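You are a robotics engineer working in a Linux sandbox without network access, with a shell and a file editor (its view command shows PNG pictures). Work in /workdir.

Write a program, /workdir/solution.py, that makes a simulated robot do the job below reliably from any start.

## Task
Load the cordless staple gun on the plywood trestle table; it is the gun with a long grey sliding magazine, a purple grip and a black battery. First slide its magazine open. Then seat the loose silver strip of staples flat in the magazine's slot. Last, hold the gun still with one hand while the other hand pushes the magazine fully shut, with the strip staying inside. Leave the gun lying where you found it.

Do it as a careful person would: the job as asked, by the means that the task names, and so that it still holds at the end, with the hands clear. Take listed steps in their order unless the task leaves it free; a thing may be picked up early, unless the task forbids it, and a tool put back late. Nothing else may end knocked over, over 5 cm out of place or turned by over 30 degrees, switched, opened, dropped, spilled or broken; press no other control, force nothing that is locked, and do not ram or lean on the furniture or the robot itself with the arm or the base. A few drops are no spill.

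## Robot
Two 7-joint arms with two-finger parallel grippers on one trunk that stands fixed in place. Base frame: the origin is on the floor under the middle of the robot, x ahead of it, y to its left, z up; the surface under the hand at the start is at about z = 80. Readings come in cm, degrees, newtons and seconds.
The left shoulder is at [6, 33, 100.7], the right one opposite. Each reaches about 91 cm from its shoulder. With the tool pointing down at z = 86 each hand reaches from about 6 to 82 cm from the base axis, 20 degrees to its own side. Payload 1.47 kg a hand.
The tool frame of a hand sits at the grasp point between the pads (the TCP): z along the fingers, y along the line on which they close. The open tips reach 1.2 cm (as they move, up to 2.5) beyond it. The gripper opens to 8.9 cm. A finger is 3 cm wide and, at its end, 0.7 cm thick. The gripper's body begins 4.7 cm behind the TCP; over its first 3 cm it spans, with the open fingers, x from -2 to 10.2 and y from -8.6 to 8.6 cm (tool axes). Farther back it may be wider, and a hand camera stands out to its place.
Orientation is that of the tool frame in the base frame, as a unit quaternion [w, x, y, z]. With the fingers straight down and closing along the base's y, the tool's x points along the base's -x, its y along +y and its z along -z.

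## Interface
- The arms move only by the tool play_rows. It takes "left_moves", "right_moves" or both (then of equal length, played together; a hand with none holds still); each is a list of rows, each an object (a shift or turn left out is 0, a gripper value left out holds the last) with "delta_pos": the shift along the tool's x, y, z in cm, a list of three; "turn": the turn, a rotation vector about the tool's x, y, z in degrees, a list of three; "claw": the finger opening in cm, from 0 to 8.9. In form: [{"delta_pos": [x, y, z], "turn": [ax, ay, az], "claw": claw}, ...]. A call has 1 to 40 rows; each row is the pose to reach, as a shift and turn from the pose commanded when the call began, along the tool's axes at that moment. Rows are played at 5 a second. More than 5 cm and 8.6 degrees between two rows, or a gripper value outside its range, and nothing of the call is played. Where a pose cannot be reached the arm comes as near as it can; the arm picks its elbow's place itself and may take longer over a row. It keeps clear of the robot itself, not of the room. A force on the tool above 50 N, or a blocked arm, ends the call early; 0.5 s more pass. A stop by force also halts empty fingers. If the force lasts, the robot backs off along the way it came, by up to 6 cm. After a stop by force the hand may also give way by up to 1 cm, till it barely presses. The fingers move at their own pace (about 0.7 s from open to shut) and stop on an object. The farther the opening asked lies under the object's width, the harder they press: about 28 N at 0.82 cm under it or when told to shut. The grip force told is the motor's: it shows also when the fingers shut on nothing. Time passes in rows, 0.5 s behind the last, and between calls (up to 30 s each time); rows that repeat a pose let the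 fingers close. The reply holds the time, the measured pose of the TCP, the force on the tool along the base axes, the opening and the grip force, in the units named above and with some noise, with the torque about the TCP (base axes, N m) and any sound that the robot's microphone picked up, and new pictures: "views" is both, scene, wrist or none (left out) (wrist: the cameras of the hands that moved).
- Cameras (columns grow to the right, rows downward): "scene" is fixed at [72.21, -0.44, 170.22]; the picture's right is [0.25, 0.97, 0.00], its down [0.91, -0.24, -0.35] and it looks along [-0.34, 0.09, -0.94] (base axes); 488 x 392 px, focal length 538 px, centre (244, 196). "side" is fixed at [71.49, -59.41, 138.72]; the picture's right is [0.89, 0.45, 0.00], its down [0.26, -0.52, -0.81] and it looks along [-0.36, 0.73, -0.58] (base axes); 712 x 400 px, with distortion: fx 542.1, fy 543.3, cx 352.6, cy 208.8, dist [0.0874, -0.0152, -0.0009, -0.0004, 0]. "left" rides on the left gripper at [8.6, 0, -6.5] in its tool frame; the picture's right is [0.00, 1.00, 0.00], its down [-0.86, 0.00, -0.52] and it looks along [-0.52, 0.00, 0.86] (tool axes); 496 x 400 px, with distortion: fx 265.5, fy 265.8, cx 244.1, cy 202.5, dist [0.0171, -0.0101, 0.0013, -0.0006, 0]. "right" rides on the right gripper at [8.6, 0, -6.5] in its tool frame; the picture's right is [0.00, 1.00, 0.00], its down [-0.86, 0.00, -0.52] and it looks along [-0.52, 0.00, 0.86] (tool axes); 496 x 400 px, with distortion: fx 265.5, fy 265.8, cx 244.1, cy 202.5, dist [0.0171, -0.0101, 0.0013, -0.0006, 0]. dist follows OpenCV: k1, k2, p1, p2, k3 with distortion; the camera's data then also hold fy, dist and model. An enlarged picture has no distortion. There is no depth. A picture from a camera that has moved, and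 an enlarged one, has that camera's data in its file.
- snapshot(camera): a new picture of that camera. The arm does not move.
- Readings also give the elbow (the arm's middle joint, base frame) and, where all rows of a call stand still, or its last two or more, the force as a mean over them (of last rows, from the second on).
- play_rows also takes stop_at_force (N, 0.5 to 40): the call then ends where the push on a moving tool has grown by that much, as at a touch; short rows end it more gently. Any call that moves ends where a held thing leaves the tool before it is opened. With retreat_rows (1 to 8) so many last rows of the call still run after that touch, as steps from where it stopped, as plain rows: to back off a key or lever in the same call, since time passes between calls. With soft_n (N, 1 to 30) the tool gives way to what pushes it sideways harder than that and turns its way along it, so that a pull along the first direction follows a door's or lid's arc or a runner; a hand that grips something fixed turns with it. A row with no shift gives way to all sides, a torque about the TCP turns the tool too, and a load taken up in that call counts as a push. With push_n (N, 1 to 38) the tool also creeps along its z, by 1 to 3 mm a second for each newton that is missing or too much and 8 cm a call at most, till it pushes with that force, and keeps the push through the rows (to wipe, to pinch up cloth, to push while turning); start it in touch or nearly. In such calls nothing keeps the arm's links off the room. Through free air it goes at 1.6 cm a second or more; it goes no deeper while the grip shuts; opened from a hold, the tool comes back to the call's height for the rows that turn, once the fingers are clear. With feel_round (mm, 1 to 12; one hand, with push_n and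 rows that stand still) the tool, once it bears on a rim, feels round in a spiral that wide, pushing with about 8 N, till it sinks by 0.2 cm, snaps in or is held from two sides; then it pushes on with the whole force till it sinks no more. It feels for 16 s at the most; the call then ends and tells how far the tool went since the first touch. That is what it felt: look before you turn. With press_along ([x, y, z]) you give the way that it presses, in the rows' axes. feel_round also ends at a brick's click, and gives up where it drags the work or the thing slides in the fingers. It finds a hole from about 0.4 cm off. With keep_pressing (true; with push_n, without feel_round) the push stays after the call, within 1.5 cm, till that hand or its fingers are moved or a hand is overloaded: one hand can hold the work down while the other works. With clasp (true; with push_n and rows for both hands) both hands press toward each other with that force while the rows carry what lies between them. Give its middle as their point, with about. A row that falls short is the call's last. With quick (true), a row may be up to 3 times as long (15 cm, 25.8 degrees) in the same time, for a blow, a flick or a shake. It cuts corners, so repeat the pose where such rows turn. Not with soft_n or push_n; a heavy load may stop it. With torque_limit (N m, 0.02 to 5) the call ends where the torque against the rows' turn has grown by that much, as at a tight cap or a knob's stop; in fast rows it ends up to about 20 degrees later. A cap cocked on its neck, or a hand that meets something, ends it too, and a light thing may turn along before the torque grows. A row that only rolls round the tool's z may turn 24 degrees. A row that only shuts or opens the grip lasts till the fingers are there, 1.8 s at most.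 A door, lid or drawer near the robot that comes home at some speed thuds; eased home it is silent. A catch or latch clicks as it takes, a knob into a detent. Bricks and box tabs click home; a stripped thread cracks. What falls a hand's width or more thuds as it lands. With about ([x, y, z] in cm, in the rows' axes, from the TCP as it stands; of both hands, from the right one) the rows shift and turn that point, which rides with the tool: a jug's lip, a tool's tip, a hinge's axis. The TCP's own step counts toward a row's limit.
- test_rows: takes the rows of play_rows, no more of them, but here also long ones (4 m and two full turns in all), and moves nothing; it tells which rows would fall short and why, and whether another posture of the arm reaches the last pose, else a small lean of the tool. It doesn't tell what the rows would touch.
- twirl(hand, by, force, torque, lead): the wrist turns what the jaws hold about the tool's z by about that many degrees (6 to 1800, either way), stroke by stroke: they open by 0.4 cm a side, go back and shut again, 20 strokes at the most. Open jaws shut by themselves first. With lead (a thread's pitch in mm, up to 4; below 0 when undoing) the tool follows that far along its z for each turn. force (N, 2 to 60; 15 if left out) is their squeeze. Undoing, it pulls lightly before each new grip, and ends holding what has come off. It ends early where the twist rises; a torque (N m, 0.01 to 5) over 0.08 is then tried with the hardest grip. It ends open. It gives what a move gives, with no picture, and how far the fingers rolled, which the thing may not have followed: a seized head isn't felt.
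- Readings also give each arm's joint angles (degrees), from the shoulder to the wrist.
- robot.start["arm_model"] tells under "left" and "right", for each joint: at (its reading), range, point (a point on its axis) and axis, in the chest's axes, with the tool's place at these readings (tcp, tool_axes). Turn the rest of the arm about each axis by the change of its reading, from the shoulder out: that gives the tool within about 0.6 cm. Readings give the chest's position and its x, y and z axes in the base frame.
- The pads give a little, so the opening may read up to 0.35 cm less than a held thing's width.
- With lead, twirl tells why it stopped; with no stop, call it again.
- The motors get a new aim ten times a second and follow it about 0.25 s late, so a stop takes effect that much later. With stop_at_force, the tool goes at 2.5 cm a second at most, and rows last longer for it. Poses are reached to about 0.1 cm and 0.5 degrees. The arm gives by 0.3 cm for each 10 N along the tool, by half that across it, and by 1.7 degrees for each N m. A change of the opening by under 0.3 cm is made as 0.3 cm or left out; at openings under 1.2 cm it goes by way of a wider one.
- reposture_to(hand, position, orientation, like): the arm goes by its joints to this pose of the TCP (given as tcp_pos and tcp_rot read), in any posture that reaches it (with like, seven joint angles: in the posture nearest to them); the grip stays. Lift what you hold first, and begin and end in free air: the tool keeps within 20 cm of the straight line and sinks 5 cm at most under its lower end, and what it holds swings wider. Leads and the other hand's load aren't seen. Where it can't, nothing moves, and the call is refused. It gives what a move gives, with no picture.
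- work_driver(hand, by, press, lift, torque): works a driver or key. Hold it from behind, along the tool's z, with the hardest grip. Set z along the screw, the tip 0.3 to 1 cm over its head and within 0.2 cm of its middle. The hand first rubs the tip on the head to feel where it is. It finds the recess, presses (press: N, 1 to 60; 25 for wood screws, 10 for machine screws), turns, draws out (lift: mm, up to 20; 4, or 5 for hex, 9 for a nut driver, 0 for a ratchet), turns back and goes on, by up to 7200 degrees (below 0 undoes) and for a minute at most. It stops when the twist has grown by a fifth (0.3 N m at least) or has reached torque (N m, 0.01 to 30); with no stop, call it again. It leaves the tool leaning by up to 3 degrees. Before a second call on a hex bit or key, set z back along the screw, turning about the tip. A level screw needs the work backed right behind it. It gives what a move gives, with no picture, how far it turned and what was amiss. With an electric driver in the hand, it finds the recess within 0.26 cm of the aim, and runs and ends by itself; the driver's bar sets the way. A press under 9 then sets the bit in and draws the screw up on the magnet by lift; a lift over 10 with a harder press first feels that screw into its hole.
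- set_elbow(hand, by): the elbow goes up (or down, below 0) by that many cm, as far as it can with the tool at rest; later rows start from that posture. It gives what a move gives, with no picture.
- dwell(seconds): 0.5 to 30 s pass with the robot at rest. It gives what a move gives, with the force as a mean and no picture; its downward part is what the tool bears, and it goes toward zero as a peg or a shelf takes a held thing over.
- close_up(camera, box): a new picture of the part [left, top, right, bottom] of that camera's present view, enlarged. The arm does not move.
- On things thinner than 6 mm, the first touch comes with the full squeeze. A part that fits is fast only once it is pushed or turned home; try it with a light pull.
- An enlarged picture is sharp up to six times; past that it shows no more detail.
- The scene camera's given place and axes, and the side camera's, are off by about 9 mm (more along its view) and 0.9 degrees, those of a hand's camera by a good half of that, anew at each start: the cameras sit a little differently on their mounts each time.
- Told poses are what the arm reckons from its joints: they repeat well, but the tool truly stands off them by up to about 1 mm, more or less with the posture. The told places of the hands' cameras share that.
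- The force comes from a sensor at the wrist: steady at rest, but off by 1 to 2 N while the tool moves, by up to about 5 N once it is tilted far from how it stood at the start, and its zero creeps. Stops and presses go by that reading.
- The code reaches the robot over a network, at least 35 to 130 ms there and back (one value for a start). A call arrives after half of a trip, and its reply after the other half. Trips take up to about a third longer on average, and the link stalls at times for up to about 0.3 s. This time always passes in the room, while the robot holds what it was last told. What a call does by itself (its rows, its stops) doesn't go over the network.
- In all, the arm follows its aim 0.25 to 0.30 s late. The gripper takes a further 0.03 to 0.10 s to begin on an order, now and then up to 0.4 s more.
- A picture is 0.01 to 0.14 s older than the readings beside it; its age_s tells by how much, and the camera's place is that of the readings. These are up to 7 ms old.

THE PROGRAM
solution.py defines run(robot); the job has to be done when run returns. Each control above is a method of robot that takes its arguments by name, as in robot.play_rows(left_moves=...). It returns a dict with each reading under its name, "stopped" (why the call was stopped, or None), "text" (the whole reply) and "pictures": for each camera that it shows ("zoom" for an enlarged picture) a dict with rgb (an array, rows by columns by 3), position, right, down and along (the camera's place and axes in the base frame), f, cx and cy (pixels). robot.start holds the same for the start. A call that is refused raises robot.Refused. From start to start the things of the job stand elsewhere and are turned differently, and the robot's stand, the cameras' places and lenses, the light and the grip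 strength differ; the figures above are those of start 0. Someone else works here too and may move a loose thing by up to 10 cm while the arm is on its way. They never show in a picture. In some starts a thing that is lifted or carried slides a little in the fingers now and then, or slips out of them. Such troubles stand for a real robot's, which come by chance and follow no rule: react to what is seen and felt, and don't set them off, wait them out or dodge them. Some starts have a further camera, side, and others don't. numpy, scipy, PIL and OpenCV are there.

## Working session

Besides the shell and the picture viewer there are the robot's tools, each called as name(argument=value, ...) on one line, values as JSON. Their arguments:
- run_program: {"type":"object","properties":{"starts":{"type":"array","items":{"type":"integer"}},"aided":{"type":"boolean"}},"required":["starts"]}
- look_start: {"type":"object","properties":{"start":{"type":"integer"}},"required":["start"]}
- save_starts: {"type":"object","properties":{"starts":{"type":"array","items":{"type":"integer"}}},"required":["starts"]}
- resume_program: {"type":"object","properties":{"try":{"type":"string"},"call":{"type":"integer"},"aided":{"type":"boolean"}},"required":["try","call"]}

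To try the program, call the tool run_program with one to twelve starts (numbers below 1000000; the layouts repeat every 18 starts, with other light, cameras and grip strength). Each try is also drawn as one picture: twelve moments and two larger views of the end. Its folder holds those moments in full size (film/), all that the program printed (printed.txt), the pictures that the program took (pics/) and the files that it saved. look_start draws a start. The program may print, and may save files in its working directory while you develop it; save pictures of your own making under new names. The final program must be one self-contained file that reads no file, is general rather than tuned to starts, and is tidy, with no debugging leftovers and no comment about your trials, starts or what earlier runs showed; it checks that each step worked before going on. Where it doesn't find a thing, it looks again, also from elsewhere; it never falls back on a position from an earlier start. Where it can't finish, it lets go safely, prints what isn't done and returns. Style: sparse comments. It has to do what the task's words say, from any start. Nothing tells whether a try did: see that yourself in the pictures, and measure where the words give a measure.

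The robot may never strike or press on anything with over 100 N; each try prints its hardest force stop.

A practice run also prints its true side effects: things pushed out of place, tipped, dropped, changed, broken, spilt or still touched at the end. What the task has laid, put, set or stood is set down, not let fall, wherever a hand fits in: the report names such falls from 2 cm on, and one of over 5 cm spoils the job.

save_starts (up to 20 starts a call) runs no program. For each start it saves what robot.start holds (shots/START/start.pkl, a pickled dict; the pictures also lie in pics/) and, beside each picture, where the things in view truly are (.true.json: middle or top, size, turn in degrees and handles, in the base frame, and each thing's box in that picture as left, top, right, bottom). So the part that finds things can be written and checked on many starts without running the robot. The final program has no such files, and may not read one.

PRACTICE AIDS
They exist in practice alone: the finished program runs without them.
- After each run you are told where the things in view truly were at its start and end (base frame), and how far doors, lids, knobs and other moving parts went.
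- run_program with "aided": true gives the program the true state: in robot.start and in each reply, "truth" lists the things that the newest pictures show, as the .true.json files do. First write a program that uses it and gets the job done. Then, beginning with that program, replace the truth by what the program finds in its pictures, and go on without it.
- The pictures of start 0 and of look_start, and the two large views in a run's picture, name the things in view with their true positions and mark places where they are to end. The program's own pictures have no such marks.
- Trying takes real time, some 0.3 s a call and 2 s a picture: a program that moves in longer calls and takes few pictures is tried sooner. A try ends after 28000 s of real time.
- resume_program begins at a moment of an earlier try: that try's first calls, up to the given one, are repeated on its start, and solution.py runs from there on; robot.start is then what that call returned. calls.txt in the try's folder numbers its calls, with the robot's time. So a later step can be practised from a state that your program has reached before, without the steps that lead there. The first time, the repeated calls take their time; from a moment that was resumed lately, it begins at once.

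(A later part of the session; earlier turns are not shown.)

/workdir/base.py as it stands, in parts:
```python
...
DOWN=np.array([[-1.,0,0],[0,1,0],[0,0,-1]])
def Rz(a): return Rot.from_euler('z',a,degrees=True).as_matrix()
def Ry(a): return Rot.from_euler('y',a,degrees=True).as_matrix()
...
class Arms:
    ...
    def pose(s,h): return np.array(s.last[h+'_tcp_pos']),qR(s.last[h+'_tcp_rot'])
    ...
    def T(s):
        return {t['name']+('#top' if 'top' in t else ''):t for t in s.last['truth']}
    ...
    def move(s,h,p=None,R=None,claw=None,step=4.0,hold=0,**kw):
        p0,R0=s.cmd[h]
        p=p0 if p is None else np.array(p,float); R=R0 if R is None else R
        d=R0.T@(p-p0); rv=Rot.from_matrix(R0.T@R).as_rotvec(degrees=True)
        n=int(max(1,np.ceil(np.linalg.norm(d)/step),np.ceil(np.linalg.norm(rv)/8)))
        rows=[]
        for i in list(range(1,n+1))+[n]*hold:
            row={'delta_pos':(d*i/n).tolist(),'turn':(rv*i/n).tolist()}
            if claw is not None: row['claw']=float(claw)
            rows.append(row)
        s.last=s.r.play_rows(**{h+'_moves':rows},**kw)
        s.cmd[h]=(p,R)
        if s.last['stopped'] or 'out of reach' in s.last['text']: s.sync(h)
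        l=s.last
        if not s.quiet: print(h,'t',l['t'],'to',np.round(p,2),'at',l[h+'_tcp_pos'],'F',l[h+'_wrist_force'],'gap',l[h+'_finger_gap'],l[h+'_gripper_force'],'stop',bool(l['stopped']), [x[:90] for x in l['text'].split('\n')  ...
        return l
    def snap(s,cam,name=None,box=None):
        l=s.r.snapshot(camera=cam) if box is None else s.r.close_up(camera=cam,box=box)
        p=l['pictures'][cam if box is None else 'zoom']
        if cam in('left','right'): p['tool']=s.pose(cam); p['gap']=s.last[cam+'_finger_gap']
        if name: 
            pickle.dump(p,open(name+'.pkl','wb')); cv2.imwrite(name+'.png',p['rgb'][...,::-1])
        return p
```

run_program(starts=[0], aided=true)

```text
start 0: the program ran to its end; ended at 229 s after 242 calls; force stops 0; side effects: none; picture: runs/006_start0/film.png
truly, at the start (base frame, cm): staple gun magazine middle [52.9, -5.7, 83.3], slid to 0.0 (shut 0.0, open 11.0); staple strip middle [62.7, 20.3, 80.4], turned 5.0 degrees; staple gun magazine top [52.9, -7.5, 82.5], turned 90.0 degrees; staple gun middle [47.2, -9.6, 82.6], turned -180.0 degrees; staple gun battery release catch middle [41.1, 4.4, 85.2], turned to -0.0 degrees (shut 0.0, open 10.0); seam roller wheel middle [40.0, 33.0, 81.9], turned to 0.0 degrees (shut 0.0, open 360.0); staple gun trigger middle [44.0, -12.0, 82.2], slid to -0.0 (shut 0.0, open 0.7); staple gun battery middle [41.1, 3.4, 82.6], turned -180.0 degrees; stapler safety nose middle [56.3, -18.2, 82.6], slid to -0.0 (shut 0.0, open 0.8); blistered cork panel middle [55.0, 45.0, 80.7], turned 90.0 degrees; seam roller middle [37.9, 46.3, 81.5], turned 90.0 degrees; blue underlay piece middle [67.0, -9.0, 81.9], turned 90.0 degrees; plywood subfloor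 panel middle [67.0, -9.0, 80.9], turned 90.0 degrees
truly, at the end (base frame, cm): staple gun magazine middle [52.9, -5.7, 83.3], slid to 0.0 (shut 0.0, open 11.0); staple strip middle [52.0, 20.0, 80.4], turned 74.0 degrees; staple gun magazine top [52.9, -7.5, 82.5], turned 90.0 degrees; staple gun middle [47.2, -9.6, 82.6], turned -180.0 degrees; staple gun battery release catch middle [41.1, 4.4, 85.2], turned to -0.0 degrees (shut 0.0, open 10.0); staple gun battery middle [41.1, 3.4, 82.6], turned -180.0 degrees; seam roller wheel middle [40.0, 33.0, 81.9], turned to 0.0 degrees (shut 0.0, open 360.0); blistered cork panel middle [55.0, 45.0, 80.7], turned 90.0 degrees; staple gun trigger middle [44.0, -12.0, 82.2], slid to -0.0 (shut 0.0, open 0.7); bare baseboard piece middle [72.9, 40.0, 80.6], turned 90.0 degrees; blue underlay piece middle [67.0, -9.0, 81.9], turned 90.0 degrees; plywood subfloor panel middle [67.0, -9.0, 80.9], turned 90.0 degrees; seam roller middle [37.9, 46.3, 81.5], turned 90.0 degrees; stapler safety nose middle [56.3, -18.2, 82.6], slid to -0.0 (shut 0.0, open 0.8); damp pine board middle [83.0, -7.0, 80.9], turned 90.0 degrees; trim brush middle [86.0, 40.0, 80.8], turned 90.0 degrees
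truly, parts that move: staple gun magazine slides from 0 (shut) to 110 (open) mm: 0 at the start, 0 to 0 on the way, 0 at the end; staple gun battery release catch turns from 0 (shut) to 10 (open) degrees: -0 at the start, -0 to -0 on the way, -0 at the end; seam roller wheel turns from 0 (shut) to 360 (open) degrees: 0 at the start, 0 to 0 on the way, 0 at the end; staple gun trigger slides from 0 (shut) to 7 (open) mm: -0 at the start, -0 to -0 on the way, -0 at the end; stapler safety nose slides from 0 (shut) to 8 (open) mm: -0 at the start, -0 to -0 on the way, -0 at the end
a 21.0 [81.2, 82.0] 0 -> [0.  0.  1.2] 1.0 0
a 21.4 [81.1, 81.9] 0 -> [ 0.  -0.2  1.1] 1.0 0
a 21.8 [81.2, 82.0] 0 -> [0.  0.1 1.2] -1.0 0
b 16.8 [81.2, 82.0] 0 -> [0.  0.  1.2] -4.0 0
b 16.5 [81.3, 82.1] 0 -> [-0.  -1.4  1.3] 3.0 0
b 16.8 [81.2, 82.0] 0 -> [ 0.1 -0.1  1.2] -4.0 0
c 21.8 [81.2, 82.0] 0 -> [0.  0.2 1.2] 1.0 0
c 21.4 [80.1, 81.0] 3 -> [-0.  -0.1  0.1] 1.0 0
c 21.5 [81.2, 82.0] 0 -> [ 0.1 -0.   1.2] 2.0 0
d 21.7 [81.1, 82.0] 0 -> [-0.1 -0.1  1.1] -1.0 0
d 21.3 [81.2, 82.1] 0 -> [ 0.1 -0.   1.3] 7.0 0
d 21.2 [81.2, 82.0] 0 -> [-0.1  0.   1.2] -1.0 0
e 21.0 [80.0, 80.8] 0 -> [0. 0. 0.] 0.0 0
e 21.1 [80.0, 80.8] 0 -> [0. 0. 0.] 0.0 0
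e 21.5 [81.0, 81.8] 0 -> [-0.   0.2  1. ] -3.0 0
f 21.6 [80.9, 83.3] 10 -> [-0.   0.1  1.7] -9.0 0
f 21.4 [80.9, 83.3] 10 -> [0.  0.  1.7] 0.0 0
f 21.7 [80.9, 83.2] 10 -> [-0.  -0.1  1.7] 0.0 0
g 21.7 [80.9, 83.3] 10 -> [ 0.1 -0.4  1.7] -2.0 0
g 21.4 [80.9, 83.3] 10 -> [0.1 0.4 1.7] -1.0 0
g 21.4 [80.9, 83.2] 10 -> [0.1 0.1 1.7] 0.0 0
h 21.7 [81.2, 82.0] 0 -> [-0.1 -0.1  1.2] -5.0 0
h 21.7 [81.2, 82.0] 0 -> [0.  0.  1.2] 0.0 0
h 21.8 [80.9, 82.0] 2 -> [ 0.1 -0.   1. ] 0.0 0
```

```bash
cd /workdir; python3 - <<'E'
s=open('base.py').read()
s=s.replace("if not s.quiet: print","if not s.quiet or l['stopped']: print").replace("x[:90]","x[:160]")
open('base.py','w').write(s)
E
cat > e5.py <<'E'
def run(robot):
    A=Arms(robot); A.quiet=True
    def st():
        A.snap('left'); t=A.T()['staple strip']; return np.array(t['centre']),t['yaw'],t['tilt']
    t=A.T()['staple strip']
    A.move('left',t['centre'][:2]+[90],DOWN,claw=3)
    c,yaw,_=st()
    for name,grip,rel,tipz,off,tilt,h in [('a',0,1.6,.15,2.5,11,1.35),('b',0,1.6,.15,-2.5,-11,1.35),('c',0,2.5,.15,2,12,1.35),('d',0,1.6,.15,0,17,1.35),('e',0,2.5,.15,0,0,1.4),('f',0,1.6,.25,3,10,1.3)]:
      for k in range(5):
        R=Rz((yaw+45)%180-45)@DOWN; u=-R[:,0]
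        p=np.array([c[0],c[1],82.52+tipz])-u*off
        A.move('left',p+[0,0,2],R,claw=3)
        A.move('left',p,step=1,hold=1)
        A.move('left',claw=grip,hold=2)
        gf=A.last['left_gripper_force']
        A.move('left',p+[0,0,3])
        R=Rz(60+k*7)@DOWN; u=-R[:,0]
        R2=R@Ry(tilt)
        tip=np.array([52,20,80+tipz+h])-u*off
        A.move('left',tip-R2[:,2]*2.52+[0,0,2],R2)
        A.move('left',tip-R2[:,2]*2.52,step=1,hold=1)
        c0,y0,t0=st(); foot=A.T()['staple strip']['foot_top_z']
        A.move('left',claw=rel,hold=2)
        c,yaw,t1=st()
        print(name,gf,foot,t0,'->',np.round(R.T@(c-c0),1),yaw-y0,t1)
        A.move('left',A.cmd['left'][0]+[0,0,3])
E
cat base.py e5.py > solution.py
```

```text
(no output)
```

run_program(starts=[0], aided=true)

```text
start 0: the program ran to its end; ended at 281 s after 302 calls; force stops 0; side effects: none; picture: runs/007_start0/film.png
truly, at the start (base frame, cm): staple gun magazine middle [52.9, -5.7, 83.3], slid to 0.0 (shut 0.0, open 11.0); staple strip middle [62.7, 20.3, 80.4], turned 5.0 degrees; staple gun magazine top [52.9, -7.5, 82.5], turned 90.0 degrees; staple gun middle [47.2, -9.6, 82.6], turned -180.0 degrees; staple gun battery release catch middle [41.1, 4.4, 85.2], turned to -0.0 degrees (shut 0.0, open 10.0); seam roller wheel middle [40.0, 33.0, 81.9], turned to 0.0 degrees (shut 0.0, open 360.0); staple gun trigger middle [44.0, -12.0, 82.2], slid to -0.0 (shut 0.0, open 0.7); staple gun battery middle [41.1, 3.4, 82.6], turned -180.0 degrees; stapler safety nose middle [56.3, -18.2, 82.6], slid to -0.0 (shut 0.0, open 0.8); blistered cork panel middle [55.0, 45.0, 80.7], turned 90.0 degrees; seam roller middle [37.9, 46.3, 81.5], turned 90.0 degrees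; blue underlay piece middle [67.0, -9.0, 81.9], turned 90.0 degrees; plywood subfloor panel middle [67.0, -9.0, 80.9], turned 90.0 degrees
truly, at the end (base frame, cm): staple gun magazine middle [52.9, -5.7, 83.3], slid to 0.0 (shut 0.0, open 11.0); staple strip middle [51.4, 19.9, 80.5], turned 91.0 degrees; staple gun magazine top [52.9, -7.5, 82.5], turned 90.0 degrees; staple gun middle [47.2, -9.6, 82.6], turned -180.0 degrees; staple gun battery release catch middle [41.1, 4.4, 85.2], turned to -0.0 degrees (shut 0.0, open 10.0); staple gun battery middle [41.1, 3.4, 82.6], turned -180.0 degrees; seam roller wheel middle [40.0, 33.0, 81.9], turned to 0.0 degrees (shut 0.0, open 360.0); blistered cork panel middle [55.0, 45.0, 80.7], turned 90.0 degrees; staple gun trigger middle [44.0, -12.0, 82.2], slid to -0.0 (shut 0.0, open 0.7); blue underlay piece middle [67.0, -9.0, 81.9], turned 90.0 degrees; plywood subfloor panel middle [67.0, -9.0, 80.9], turned 90.0 degrees; bare baseboard piece middle [72.9, 40.0, 80.6], turned 90.0 degrees; seam roller middle [37.9, 46.3, 81.5], turned 90.0 degrees; stapler safety nose middle [56.3, -18.2, 82.6], slid to -0.0 (shut 0.0, open 0.8); damp pine board middle [83.0, -7.0, 80.9], turned 90.0 degrees; trim brush middle [86.0, 40.0, 80.8], turned 90.0 degrees
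truly, parts that move: staple gun magazine slides from 0 (shut) to 110 (open) mm: 0 at the start, 0 to 0 on the way, 0 at the end; staple gun battery release catch turns from 0 (shut) to 10 (open) degrees: -0 at the start, -0 to -0 on the way, -0 at the end; seam roller wheel turns from 0 (shut) to 360 (open) degrees: 0 at the start, 0 to 0 on the way, 0 at the end; staple gun trigger slides from 0 (shut) to 7 (open) mm: -0 at the start, -0 to -0 on the way, -0 at the end; stapler safety nose slides from 0 (shut) to 8 (open) mm: -0 at the start, -0 to -0 on the way, -0 at the end
left t 9.1 to [50.99 18.25 85.97] at [51.22, 18.24, 85.94] F [-0.6, -0.1, -1.0] gap 0.0 22.9 stop True ['stopped in row 8 (left hand): the held thing left the tool; the commanded pose is now the measured one']
a 28.2 [80.0, 80.8] 0 -> [0. 0. 0.] 0.0 0
a 28.4 [80.0, 82.5] 11 -> [ 0.1 -0.   0.8] 0.0 0
a 27.8 [80.0, 82.5] 11 -> [ 0.1 -0.   0.9] 0.0 0
a 28.2 [80.1, 82.6] 11 -> [ 0.1 -0.   0.9] 0.0 0
left t 45.9 to [51.93 17.98 85.97] at [52.0, 17.98, 86.01] F [-0.2, -0.2, -0.6] gap 0.0 22.4 stop True ['stopped in row 2 (left hand): the held thing left the tool; the commanded pose is now the measured one']
a 27.7 [80.0, 80.8] 0 -> [0. 0. 0.] 0.0 0
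b 28.0 [80.0, 82.5] 11 -> [-0.1  0.1  0.8] 0.0 0
b 27.9 [80.1, 82.6] 11 -> [-0.1  0.   1. ] 0.0 0
b 28.2 [80.0, 82.5] 11 -> [-0.1  0.   0.8] 0.0 0
b 27.6 [80.0, 82.5] 11 -> [-0.2  0.   0.9] 0.0 0
b 27.9 [80.0, 82.5] 11 -> [-0.1  0.   0.9] 0.0 0
c 27.9 [80.0, 82.7] 12 -> [0.1 0.  0.9] 0.0 0
c 28.2 [80.0, 82.6] 12 -> [0.1 0.1 0.9] 0.0 0
c 28.0 [80.1, 82.7] 12 -> [0.1 0.1 1. ] 0.0 0
c 27.8 [80.0, 82.6] 12 -> [0.2 0.1 0.9] 0.0 0
c 28.1 [80.0, 82.6] 12 -> [ 0.2 -0.   0.9] 0.0 0
d 28.0 [80.0, 83.4] 17 -> [ 0.2 -0.   1.3] 0.0 0
d 28.1 [80.0, 83.4] 17 -> [0.1 0.1 1.3] 0.0 0
d 28.1 [80.1, 83.5] 17 -> [0.1 0.1 1.4] 0.0 0
d 26.8 [80.0, 83.4] 17 -> [0.2 0.1 1.3] 0.0 0
d 27.9 [80.0, 83.4] 17 -> [ 0.2 -0.   1.3] 0.0 0
e 27.7 [81.3, 82.2] 0 -> [ 0.2 -0.3  1.4] 6.0 0
e 27.8 [81.4, 82.2] 0 -> [0.1 0.2 1.4] 0.0 0
e 28.0 [81.3, 82.2] 0 -> [0.1 0.6 1.4] 0.0 0
e 27.9 [81.4, 82.2] 0 -> [-0.  -0.1  1.4] 0.0 0
e 28.2 [81.4, 82.2] 0 -> [0.1 0.1 1.4] 0.0 0
f 27.8 [80.0, 82.3] 10 -> [ 0.1 -0.1  0.8] 0.0 0
left t 250.0 to [51.   17.64 86.03] at [50.61, 17.41, 85.74] F [0.0, -0.2, -0.5] gap 0.0 22.2 stop True ['stopped in row 1 (left hand): the held thing left the tool; the commanded pose is now the measured one']
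f 27.5 [80.0, 80.8] 0 -> [0. 0. 0.] 0.0 0
left t 259.6 to [51.29 17.54 86.03] at [51.29, 17.54, 86.08] F [-0.3, -0.2, -0.4] gap 0.0 22.4 stop True ['stopped in row 3 (left hand): the held thing left the tool; the commanded pose is now the measured one']
f 27.7 [80.0, 80.8] 0 -> [0. 0. 0.] 0.0 0
f 27.7 [80.0, 82.3] 10 -> [ 0.1 -0.   0.8] 0.0 0
left t 278.9 to [51.91 17.44 84.03] at [51.89, 17.55, 83.93] F [-0.2, 0.0, -0.3] gap 0.0 22.0 stop True ['stopped in row 3 (left hand): the held thing left the tool; the commanded pose is now the measured one']
f 28.1 [80.0, 81.1] 90 -> [0. 0. 0.] 0.0 90
```

```bash
cd /workdir; cat > e6.py <<'E'
def run(robot):
    A=Arms(robot); A.quiet=True
    def st():
        t=A.T()['staple strip']; return np.array(t['centre']),t['yaw'],t['tilt']
    def inh():
        c,y,t=st(); p,R=A.pose('left'); return (np.round(R.T@(c-p),1).tolist(),t,A.last['left_finger_gap'])
    t=A.T()['staple strip']
    A.move('right',[35,-30,105])
    A.move('left',t['centre'][:2]+[90],Rz(60)@DOWN,claw=3)
    A.snap('left')
    for rep in range(2):
     for name,grip,tipz,off in [('a',0,.05,0),('b',0,.05,2),('c',0,.2,2),('d',.9,.05,2),('e',.9,.2,2),('f',0,.2,0),('g',0,.05,-2),('h',0,.05,3)]:
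        c,yaw,tl=st()
        R=Rz((yaw+20)%180-20)@DOWN; u=-R[:,0]
        p=np.array([c[0],c[1],82.52+tipz])-u*off
        A.move('left',p+[0,0,2],R,claw=3)
        A.move('left',p,step=1,hold=1)
        A.move('left',claw=grip,hold=2)
        L=[inh()]
        A.move('left',p+[0,0,.6]);L.append(inh())
        for q,a in (([52,20,83.3],20),([48,16,83.3],100),([52,20,83.3],20),([50,18,83.3],70)):
            if A.last['left_finger_gap']<.5: break
            A.move('left',q,Rz(a)@DOWN);L.append(inh())
        A.move('left',A.cmd['left'][0]*[1,1,0]+[0,0,82.6+tipz])
        A.move('left',claw=3,hold=1)
        A.move('left',A.cmd['left'][0]+[0,0,3])
        print(name,L)
E
cat base.py e6.py > solution.py
```

```text
(no output)
```

run_program(starts=[0,4,9], aided=true)

```text
start 0: the program ran to its end; ended at 270 s after 176 calls; force stops 0; side effects: none; picture: runs/008_start0/film.png
truly, at the start (base frame, cm): staple gun magazine middle [52.9, -5.7, 83.3], slid to 0.0 (shut 0.0, open 11.0); staple strip middle [62.7, 20.3, 80.4], turned 5.0 degrees; staple gun magazine top [52.9, -7.5, 82.5], turned 90.0 degrees; staple gun middle [47.2, -9.6, 82.6], turned -180.0 degrees; staple gun battery release catch middle [41.1, 4.4, 85.2], turned to -0.0 degrees (shut 0.0, open 10.0); seam roller wheel middle [40.0, 33.0, 81.9], turned to 0.0 degrees (shut 0.0, open 360.0); staple gun trigger middle [44.0, -12.0, 82.2], slid to -0.0 (shut 0.0, open 0.7); staple gun battery middle [41.1, 3.4, 82.6], turned -180.0 degrees; stapler safety nose middle [56.3, -18.2, 82.6], slid to -0.0 (shut 0.0, open 0.8); blistered cork panel middle [55.0, 45.0, 80.7], turned 90.0 degrees; seam roller middle [37.9, 46.3, 81.5], turned 90.0 degrees; blue underlay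 piece middle [67.0, -9.0, 81.9], turned 90.0 degrees; plywood subfloor panel middle [67.0, -9.0, 80.9], turned 90.0 degrees
truly, at the end (base frame, cm): staple gun magazine middle [52.9, -5.7, 83.3], slid to 0.0 (shut 0.0, open 11.0); staple strip middle [51.8, 17.6, 80.4], turned 53.0 degrees; staple gun magazine top [52.9, -7.5, 82.5], turned 90.0 degrees; staple gun middle [47.2, -9.6, 82.6], turned -180.0 degrees; staple gun battery release catch middle [41.1, 4.4, 85.2], turned to -0.0 degrees (shut 0.0, open 10.0); staple gun battery middle [41.1, 3.4, 82.6], turned -180.0 degrees; seam roller wheel middle [40.0, 33.0, 81.9], turned to 0.0 degrees (shut 0.0, open 360.0); blistered cork panel middle [55.0, 45.0, 80.7], turned 90.0 degrees; staple gun trigger middle [44.0, -12.0, 82.2], slid to -0.0 (shut 0.0, open 0.7); blue underlay piece middle [67.0, -9.0, 81.9], turned 90.0 degrees; plywood subfloor panel middle [67.0, -9.0, 80.9], turned 90.0 degrees; bare baseboard piece middle [72.9, 40.0, 80.6], turned 90.0 degrees; stapler safety nose middle [56.3, -18.2, 82.6], slid to -0.0 (shut 0.0, open 0.8); seam roller middle [37.9, 46.3, 81.5], turned 90.0 degrees; damp pine board middle [83.0, -7.0, 80.9], turned 90.0 degrees; trim brush middle [86.0, 40.0, 80.8], turned 90.0 degrees
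truly, parts that move: staple gun magazine slides from 0 (shut) to 110 (open) mm: 0 at the start, 0 to 0 on the way, 0 at the end; staple gun battery release catch turns from 0 (shut) to 10 (open) degrees: -0 at the start, -0 to -0 on the way, -0 at the end; seam roller wheel turns from 0 (shut) to 360 (open) degrees: 0 at the start, 0 to 0 on the way, 0 at the end; staple gun trigger slides from 0 (shut) to 7 (open) mm: -0 at the start, -0 to -0 on the way, -0 at the end; stapler safety nose slides from 0 (shut) to 8 (open) mm: -0 at the start, -0 to -0 on the way, -0 at the end
), ([-2.1, 0.0, 2.4], 3, 1.07)]
e [([-2.0, -0.0, 2.3], 0, 1.11), ([-2.1, -0.0, 2.4], 0, 1.11), ([-2.0, -0.0, 2.4], 0, 1.07), ([-2.0, -0.0, 2.4], 0, 1.07), ([-2.0, 0.1, 2.3], 1, 1.07), ([-2.0, -0.1, 2.3], 1, 1.07)]
f [([-0.0, 0.0, 2.3], 0, 1.07), ([-0.0, 0.0, 2.3], 0, 1.07), ([-0.0, 0.1, 2.2], 0, 1.07), ([-0.0, -0.0, 2.3], 0, 1.07), ([-0.0, -0.0, 2.3], 0, 1.07), ([-0.1, 0.0, 2.3], 0, 1.07)]
g [([1.9, -0.0, 2.2], 0, 1.11), ([2.0, -0.0, 2.2], 0, 1.11), ([2.0, -0.0, 2.2], 0, 1.07), ([1.9, -0.0, 2.2], 0, 1.07), ([2.0, -0.0, 2.2], 0, 1.07), ([2.0, -0.0, 2.2], 0, 1.07)]
h [([-3.1, -0.0, 2.2], 0, 1.11), ([-3.1, 0.0, 2.2], 0, 1.11), ([-3.0, 0.0, 2.4], 2, 1.07), ([-3.0, -0.0, 2.5], 4, 1.07), ([-3.1, 0.0, 2.5], 4, 1.07), ([-3.1, 0.1, 2.5], 4, 1.07)]
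a [([-0.1, -0.1, 2.2], 0, 1.07), ([-0.1, -0.0, 2.2], 0, 1.07), ([-0.1, 0.1, 2.2], 0, 1.07), ([-0.1, -0.1, 2.4], 0, 1.07), ([-0.1, -0.0, 2.5], 0, 1.07), ([-0.1, 0.0, 2.5], 0, 1.07)]
b [([-2.1, 0.0, 2.2], 0, 1.11), ([-2.2, 0.0, 2.2], 0, 1.11), ([-2.2, 0.0, 2.1], 0, 1.07), ([-2.2, 0.0, 2.2], 0, 1.07), ([-2.1, 0.0, 2.1], 0, 1.07), ([-2.2, -0.0, 2.2], 0, 1.07)]
c [([-2.1, 0.0, 2.3], 0, 1.11), ([-2.1, -0.0, 2.3], 0, 1.11), ([-2.1, 0.0, 2.3], 0, 1.11), ([-2.1, 0.0, 2.4], 0, 1.07), ([-2.1, 0.1, 2.3], 0, 1.07), ([-2.0, 0.0, 2.3], 0, 1.07)]
d [([-2.2, -0.0, 2.1], 0, 1.07), ([-2.2, -0.0, 2.1], 0, 1.07), ([-2.2, -0.0, 2.2], 0, 1.07), ([-2.2, -0.1, 2.3], 2, 1.07), ([-2.2, 0.0, 2.3], 2, 1.07), ([-2.2, -0.0, 2.3], 2, 1.07)]
left t 218.7 to [48.  16.  83.3] at [48.94, 16.75, 83.31] F [0.0, -0.3, 0.0] gap 0.96 0.0 stop True ['stopped in row 9 (left hand): the held thing left the tool; the commanded pose is now the measured one']
e [([-2.2, -0.0, 2.3], 0, 1.07), ([-2.2, -0.0, 2.7], 3, 1.11), ([-2.2, 0.1, 2.7], 3, 1.11), ([-2.8, -0.9, 2.9], 0, 0.96), ([1.9, 0.1, 2.9], 0, 0.96), ([-1.4, 0.3, 2.9], 0, 0.96)]
f [([0.0, -0.0, 2.3], 0, 1.07), ([0.0, 0.1, 2.3], 0, 1.07), ([0.1, 0.0, 2.3], 0, 1.07), ([0.0, -0.0, 2.4], 0, 1.07), ([0.0, 0.1, 2.5], 0, 1.07), ([0.0, 0.0, 2.7], 1, 1.07)]
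g [([2.0, 0.0, 2.2], 0, 1.11), ([2.0, -0.0, 2.2], 0, 1.11), ([2.1, 0.0, 2.2], 0, 1.07), ([2.1, -0.0, 2.2], 1, 1.07), ([2.1, -0.0, 2.2], 1, 1.07), ([2.1, 0.0, 2.3], 1, 1.07)]
left t 266.0 to [52.  20.  83.3] at [50.56, 17.29, 83.23] F [-0.6, -0.1, 0.5] gap 0.0 22.0 stop True ['stopped in row 5 (left hand): the held thing left the tool; the commanded pose is now the measured one']
h [([-3.1, -0.1, 2.1], 0, 1.07), ([-3.1, 0.0, 2.2], 0, 1.07), ([-1.0, -0.1, 2.8], 0, 0.0)]

start 4: the program ran to its end; ended at 289 s after 179 calls; force stops 0; side effects: none; picture: runs/008_start4/film.png
truly, at the start (base frame, cm): staple gun magazine middle [47.9, -5.7, 83.3], slid to 0.0 (shut 0.0, open 11.0); staple strip middle [52.5, 18.8, 80.4], turned -78.0 degrees; staple gun magazine top [47.9, -7.5, 82.5], turned 90.0 degrees; staple gun middle [42.2, -9.6, 82.6], turned -180.0 degrees; staple gun battery release catch middle [36.1, 4.4, 85.2], turned to -0.0 degrees (shut 0.0, open 10.0); staple gun trigger middle [39.0, -12.0, 82.2], slid to -0.0 (shut 0.0, open 0.7); staple gun battery middle [36.1, 3.4, 82.6], turned -180.0 degrees; stapler safety nose middle [51.3, -18.2, 82.6], slid to -0.0 (shut 0.0, open 0.8); seam roller wheel middle [35.0, 33.0, 81.9], turned to 0.0 degrees (shut 0.0, open 360.0); blue underlay piece middle [62.0, -9.0, 81.9], turned 90.0 degrees; plywood subfloor panel middle [62.0, -9.0, 80.9], turned 90.0 degrees
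truly, at the end (base frame, cm): staple gun magazine middle [47.9, -5.7, 83.3], slid to 0.0 (shut 0.0, open 11.0); staple strip middle [51.3, 20.7, 80.4], turned -110.0 degrees; staple gun magazine top [47.9, -7.5, 82.5], turned 90.0 degrees; staple gun middle [42.2, -9.6, 82.6], turned -180.0 degrees; staple gun battery release catch middle [36.1, 4.4, 85.2], turned to -0.0 degrees (shut 0.0, open 10.0); staple gun battery middle [36.1, 3.4, 82.6], turned -180.0 degrees; seam roller wheel middle [35.0, 33.0, 81.9], turned to 0.0 degrees (shut 0.0, open 360.0); blistered cork panel middle [50.0, 45.0, 80.7], turned 90.0 degrees; bare baseboard piece middle [67.9, 40.0, 80.6], turned 90.0 degrees; staple gun trigger middle [39.0, -12.0, 82.2], slid to -0.0 (shut 0.0, open 0.7); blue underlay piece middle [62.0, -9.0, 81.9], turned 90.0 degrees; plywood subfloor panel middle [62.0, -9.0, 80.9], turned 90.0 degrees; stapler safety nose middle [51.3, -18.2, 82.6], slid to -0.0 (shut 0.0, open 0.8); seam roller middle [32.9, 46.3, 81.5], turned 90.0 degrees; damp pine board middle [78.0, -7.0, 80.9], turned 90.0 degrees; trim brush middle [81.0, 40.0, 80.8], turned 90.0 degrees
truly, parts that move: staple gun magazine slides from 0 (shut) to 110 (open) mm: 0 at the start, 0 to 0 on the way, 0 at the end; staple gun battery release catch turns from 0 (shut) to 10 (open) degrees: -0 at the start, -0 to -0 on the way, -0 at the end; staple gun trigger slides from 0 (shut) to 7 (open) mm: -0 at the start, -0 to -0 on the way, -0 at the end; stapler safety nose slides from 0 (shut) to 8 (open) mm: -0 at the start, -0 to -0 on the way, -0 at the end; seam roller wheel turns from 0 (shut) to 360 (open) degrees: 0 at the start, 0 to 0 on the way, 0 at the end
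0.1, 2.4], 0, 1.11), ([-2.2, -0.1, 2.3], 0, 1.08), ([-2.0, -0.0, 2.4], 0, 1.08), ([-2.2, -0.0, 2.5], 1, 1.08), ([-2.1, -0.0, 2.5], 2, 1.08)]
d [([-2.0, -0.1, 2.2], 0, 1.11), ([-1.9, -0.0, 2.2], 0, 1.11), ([-2.0, -0.1, 2.2], 0, 1.08), ([-1.9, -0.1, 2.2], 0, 1.08), ([-2.0, -0.1, 2.2], 0, 1.08), ([-2.0, -0.0, 2.2], 0, 1.08)]
e [([-2.1, -0.0, 2.4], 0, 1.08), ([-2.1, -0.0, 2.3], 0, 1.08), ([-2.1, -0.0, 2.4], 0, 1.08), ([-2.0, -0.0, 2.3], 0, 1.08), ([-2.1, -0.0, 2.4], 0, 1.08), ([-2.1, -0.1, 2.3], 0, 1.08)]
f [([0.0, -0.1, 2.3], 0, 1.08), ([0.0, -0.1, 2.4], 0, 1.08), ([-0.1, -0.0, 2.3], 0, 1.08), ([-0.0, -0.1, 2.3], 0, 1.08), ([-0.1, -0.1, 2.4], 0, 1.08), ([-0.0, -0.0, 2.3], 0, 1.08)]
g [([2.0, 0.0, 2.2], 0, 1.08), ([2.0, -0.1, 2.2], 0, 1.08), ([1.9, -0.1, 2.1], 0, 1.08), ([2.0, -0.0, 2.1], 0, 1.08), ([2.0, 0.0, 2.1], 0, 1.08), ([2.0, -0.1, 2.1], 0, 1.08)]
h [([-3.1, -0.1, 2.3], 0, 1.08), ([-3.1, -0.0, 2.2], 0, 1.08), ([-3.1, -0.1, 2.2], 0, 1.08), ([-3.0, -0.1, 2.2], 0, 1.08), ([-3.1, -0.1, 2.2], 0, 1.08), ([-3.1, -0.0, 2.2], 0, 1.08)]
a [([-0.0, -0.1, 2.2], 1, 1.08), ([0.0, -0.1, 2.3], 0, 1.08), ([-0.0, -0.0, 2.3], 0, 1.08), ([-0.0, -0.0, 2.3], 0, 1.08), ([-0.1, -0.0, 2.3], 0, 1.08), ([-0.0, -0.1, 2.3], 0, 1.08)]
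b [([-2.0, -0.0, 2.2], 0, 1.08), ([-2.0, -0.1, 2.2], 0, 1.08), ([-2.1, 0.0, 2.3], 2, 1.08), ([-2.0, -0.1, 2.3], 2, 1.08), ([-2.0, -0.0, 2.3], 2, 1.08), ([-2.1, -0.1, 2.3], 2, 1.08)]
c [([-2.0, -0.1, 2.3], 0, 1.11), ([-2.0, -0.0, 2.4], 0, 1.11), ([-2.1, -0.1, 2.3], 0, 1.08), ([-2.0, -0.1, 2.3], 0, 1.08), ([-2.1, -0.0, 2.4], 0, 1.08), ([-2.1, -0.1, 2.4], 0, 1.08)]
d [([-2.0, -0.0, 2.2], 0, 1.11), ([-2.0, -0.1, 2.2], 0, 1.11), ([-2.1, -0.1, 2.3], 2, 1.08), ([-2.0, -0.0, 2.4], 3, 1.08), ([-2.0, -0.0, 2.4], 3, 1.08), ([-2.0, -0.0, 2.4], 3, 1.08)]
e [([-2.1, -0.1, 2.4], 0, 1.11), ([-2.1, -0.0, 2.3], 0, 1.11), ([-2.2, -0.0, 2.4], 0, 1.08), ([-2.1, -0.0, 2.3], 0, 1.08), ([-2.2, -0.0, 2.4], 0, 1.08), ([-2.2, -0.1, 2.4], 0, 1.08)]
f [([0.0, -0.0, 2.4], 0, 1.08), ([-0.1, -0.0, 2.4], 0, 1.08), ([-0.1, -0.1, 2.4], 0, 1.08), ([-0.1, -0.0, 2.4], 0, 1.08), ([-0.1, -0.0, 2.4], 0, 1.08), ([-0.0, -0.1, 2.4], 0, 1.08)]
g [([1.9, -0.0, 2.2], 0, 1.08), ([1.9, -0.0, 2.2], 0, 1.08), ([1.8, -0.0, 2.1], 0, 1.08), ([1.9, -0.1, 2.2], 0, 1.08), ([1.8, -0.0, 2.1], 0, 1.08), ([1.9, -0.0, 2.2], 0, 1.08)]
h [([-3.2, -0.1, 2.2], 0, 1.11), ([-3.2, -0.0, 2.2], 0, 1.08), ([-3.2, -0.0, 2.4], 3, 1.08), ([-3.1, -0.0, 2.5], 4, 1.08), ([-3.2, 0.0, 2.6], 4, 1.08), ([-3.1, -0.1, 2.5], 4, 1.08)]

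start 9: the program ran to its end; ended at 281 s after 179 calls; force stops 0; side effects: none; picture: runs/008_start9/film.png
truly, at the start (base frame, cm): staple gun magazine middle [57.9, -5.7, 83.3], slid to 0.0 (shut 0.0, open 11.0); staple strip middle [61.3, 15.1, 80.4], turned 125.0 degrees; staple gun magazine top [57.9, -7.5, 82.5], turned 90.0 degrees; staple gun middle [52.1, -9.7, 82.6], turned 180.0 degrees; staple gun trigger middle [49.0, -12.0, 82.2], slid to -0.0 (shut 0.0, open 0.7); staple gun battery release catch middle [46.1, 4.4, 85.2], turned to -0.0 degrees (shut 0.0, open 10.0); seam roller wheel middle [45.0, 33.0, 81.9], turned to 0.0 degrees (shut 0.0, open 360.0); staple gun battery middle [46.1, 3.4, 82.6], turned 180.0 degrees; stapler safety nose middle [61.2, -18.3, 82.6], slid to -0.0 (shut 0.0, open 0.8); seam roller middle [42.9, 46.3, 81.5], turned 90.0 degrees
truly, at the end (base frame, cm): staple gun magazine middle [57.9, -5.7, 83.3], slid to 0.0 (shut 0.0, open 11.0); staple strip middle [51.0, 20.8, 80.4], turned 70.0 degrees; staple gun magazine top [57.9, -7.5, 82.5], turned 90.0 degrees; staple gun middle [52.1, -9.7, 82.6], turned 180.0 degrees; staple gun battery release catch middle [46.1, 4.4, 85.2], turned to -0.0 degrees (shut 0.0, open 10.0); staple gun battery middle [46.1, 3.4, 82.6], turned 180.0 degrees; seam roller wheel middle [45.0, 33.0, 81.9], turned to 0.0 degrees (shut 0.0, open 360.0); blistered cork panel middle [60.0, 45.0, 80.7], turned 90.0 degrees; staple gun trigger middle [49.0, -12.0, 82.2], slid to -0.0 (shut 0.0, open 0.7); seam roller middle [42.9, 46.3, 81.5], turned 90.0 degrees; blue underlay piece middle [72.0, -9.0, 81.9], turned 90.0 degrees; plywood subfloor panel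 middle [72.0, -9.0, 80.9], turned 90.0 degrees; bare baseboard piece middle [77.9, 40.0, 80.6], turned 90.0 degrees; stapler safety nose middle [61.2, -18.3, 82.6], slid to -0.0 (shut 0.0, open 0.8)
truly, parts that move: staple gun magazine slides from 0 (shut) to 110 (open) mm: 0 at the start, 0 to 0 on the way, 0 at the end; staple gun trigger slides from 0 (shut) to 7 (open) mm: -0 at the start, -0 to -0 on the way, -0 at the end; staple gun battery release catch turns from 0 (shut) to 10 (open) degrees: -0 at the start, -0 to -0 on the way, -0 at the end; seam roller wheel turns from 0 (shut) to 360 (open) degrees: 0 at the start, 0 to 0 on the way, 0 at the end; stapler safety nose slides from 0 (shut) to 8 (open) mm: -0 at the start, -0 to -0 on the way, -0 at the end
-2.0, 0.1, 2.2], 0, 1.08)]
c [([-2.0, 0.1, 2.4], 0, 1.12), ([-2.0, 0.1, 2.4], 0, 1.08), ([-1.9, -0.0, 2.4], 0, 1.08), ([-2.1, 0.1, 2.3], 0, 1.08), ([-2.0, 0.0, 2.4], 0, 1.08), ([-2.0, 0.1, 2.4], 0, 1.08)]
d [([-2.0, 0.1, 2.2], 0, 1.08), ([-1.9, 0.1, 2.2], 0, 1.08), ([-1.9, -0.0, 2.2], 0, 1.08), ([-2.1, 0.1, 2.2], 0, 1.08), ([-1.9, 0.0, 2.3], 0, 1.08), ([-1.9, 0.1, 2.2], 0, 1.08)]
e [([-2.1, 0.1, 2.3], 0, 1.12), ([-2.1, 0.1, 2.3], 0, 1.12), ([-2.0, -0.0, 2.4], 1, 1.12), ([-2.1, 0.1, 2.3], 0, 1.08), ([-2.0, -0.1, 2.3], 0, 1.08), ([-2.1, 0.1, 2.3], 0, 1.08)]
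f [([0.0, 0.0, 2.3], 0, 1.08), ([0.0, 0.1, 2.3], 0, 1.08), ([0.1, -0.0, 2.4], 0, 1.08), ([0.0, 0.1, 2.3], 0, 1.08), ([0.1, 0.0, 2.4], 0, 1.08), ([0.0, 0.1, 2.4], 0, 1.08)]
g [([1.9, 0.0, 2.2], 0, 1.08), ([1.9, 0.1, 2.3], 0, 1.08), ([1.9, 0.0, 2.2], 0, 1.08), ([1.9, 0.1, 2.2], 0, 1.08), ([1.9, 0.0, 2.2], 0, 1.08), ([1.9, 0.1, 2.2], 0, 1.08)]
h [([-3.0, 0.1, 2.2], 0, 1.12), ([-3.1, 0.1, 2.2], 0, 1.08), ([-3.1, 0.0, 2.2], 0, 1.08), ([-3.1, 0.1, 2.2], 0, 1.08), ([-3.0, 0.0, 2.2], 0, 1.08), ([-3.1, 0.0, 2.2], 0, 1.08)]
a [([-0.1, 0.1, 2.2], 0, 1.08), ([-0.1, 0.1, 2.2], 0, 1.08), ([0.0, -0.0, 2.2], 0, 1.08), ([-0.2, 0.1, 2.2], 0, 1.08), ([-0.0, 0.0, 2.2], 0, 1.08), ([-0.0, 0.1, 2.2], 0, 1.08)]
b [([-2.0, 0.1, 2.2], 0, 1.12), ([-2.0, 0.1, 2.2], 0, 1.12), ([-2.0, -0.0, 2.2], 0, 1.08), ([-2.2, 0.1, 2.2], 0, 1.08), ([-2.0, -0.0, 2.2], 0, 1.08), ([-2.1, 0.1, 2.2], 0, 1.08)]
c [([-2.1, 0.0, 2.3], 0, 1.12), ([-2.1, 0.1, 2.3], 0, 1.12), ([-2.0, 0.0, 2.3], 0, 1.08), ([-2.2, 0.1, 2.4], 0, 1.08), ([-2.1, 0.0, 2.3], 0, 1.08), ([-2.1, 0.1, 2.3], 0, 1.08)]
d [([-2.2, 0.1, 2.2], 0, 1.12), ([-2.1, 0.1, 2.2], 0, 1.12), ([-2.1, -0.0, 2.2], 0, 1.12), ([-2.2, 0.1, 2.2], 0, 1.08), ([-2.1, -0.0, 2.2], 1, 1.08), ([-2.1, 0.1, 2.2], 0, 1.08)]
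e [([-2.1, 0.1, 2.3], 0, 1.12), ([-2.2, 0.1, 2.3], 0, 1.12), ([-2.0, -0.0, 2.3], 0, 1.12), ([-2.2, 0.1, 2.3], 0, 1.08), ([-2.1, 0.0, 2.3], 0, 1.08), ([-2.1, 0.1, 2.3], 0, 1.08)]
f [([-0.2, 0.1, 2.3], 0, 1.08), ([-0.2, 0.1, 2.3], 0, 1.08), ([-0.0, -0.0, 2.3], 0, 1.08), ([-0.2, 0.1, 2.4], 0, 1.08), ([-0.1, 0.0, 2.4], 0, 1.08), ([-0.1, 0.1, 2.3], 0, 1.08)]
g [([1.9, 0.1, 2.2], 0, 1.12), ([1.9, 0.1, 2.2], 0, 1.12), ([2.0, 0.0, 2.2], 0, 1.08), ([1.8, 0.1, 2.2], 0, 1.08), ([2.0, 0.0, 2.2], 0, 1.08), ([1.9, 0.1, 2.2], 0, 1.08)]
h [([-3.1, 0.1, 2.2], 0, 1.08), ([-3.2, 0.1, 2.2], 0, 1.08), ([-3.1, -0.1, 2.2], 0, 1.08), ([-3.2, 0.1, 2.2], 0, 1.08), ([-3.0, -0.0, 2.2], 0, 1.08), ([-3.1, 0.1, 2.2], 0, 1.08)]
```

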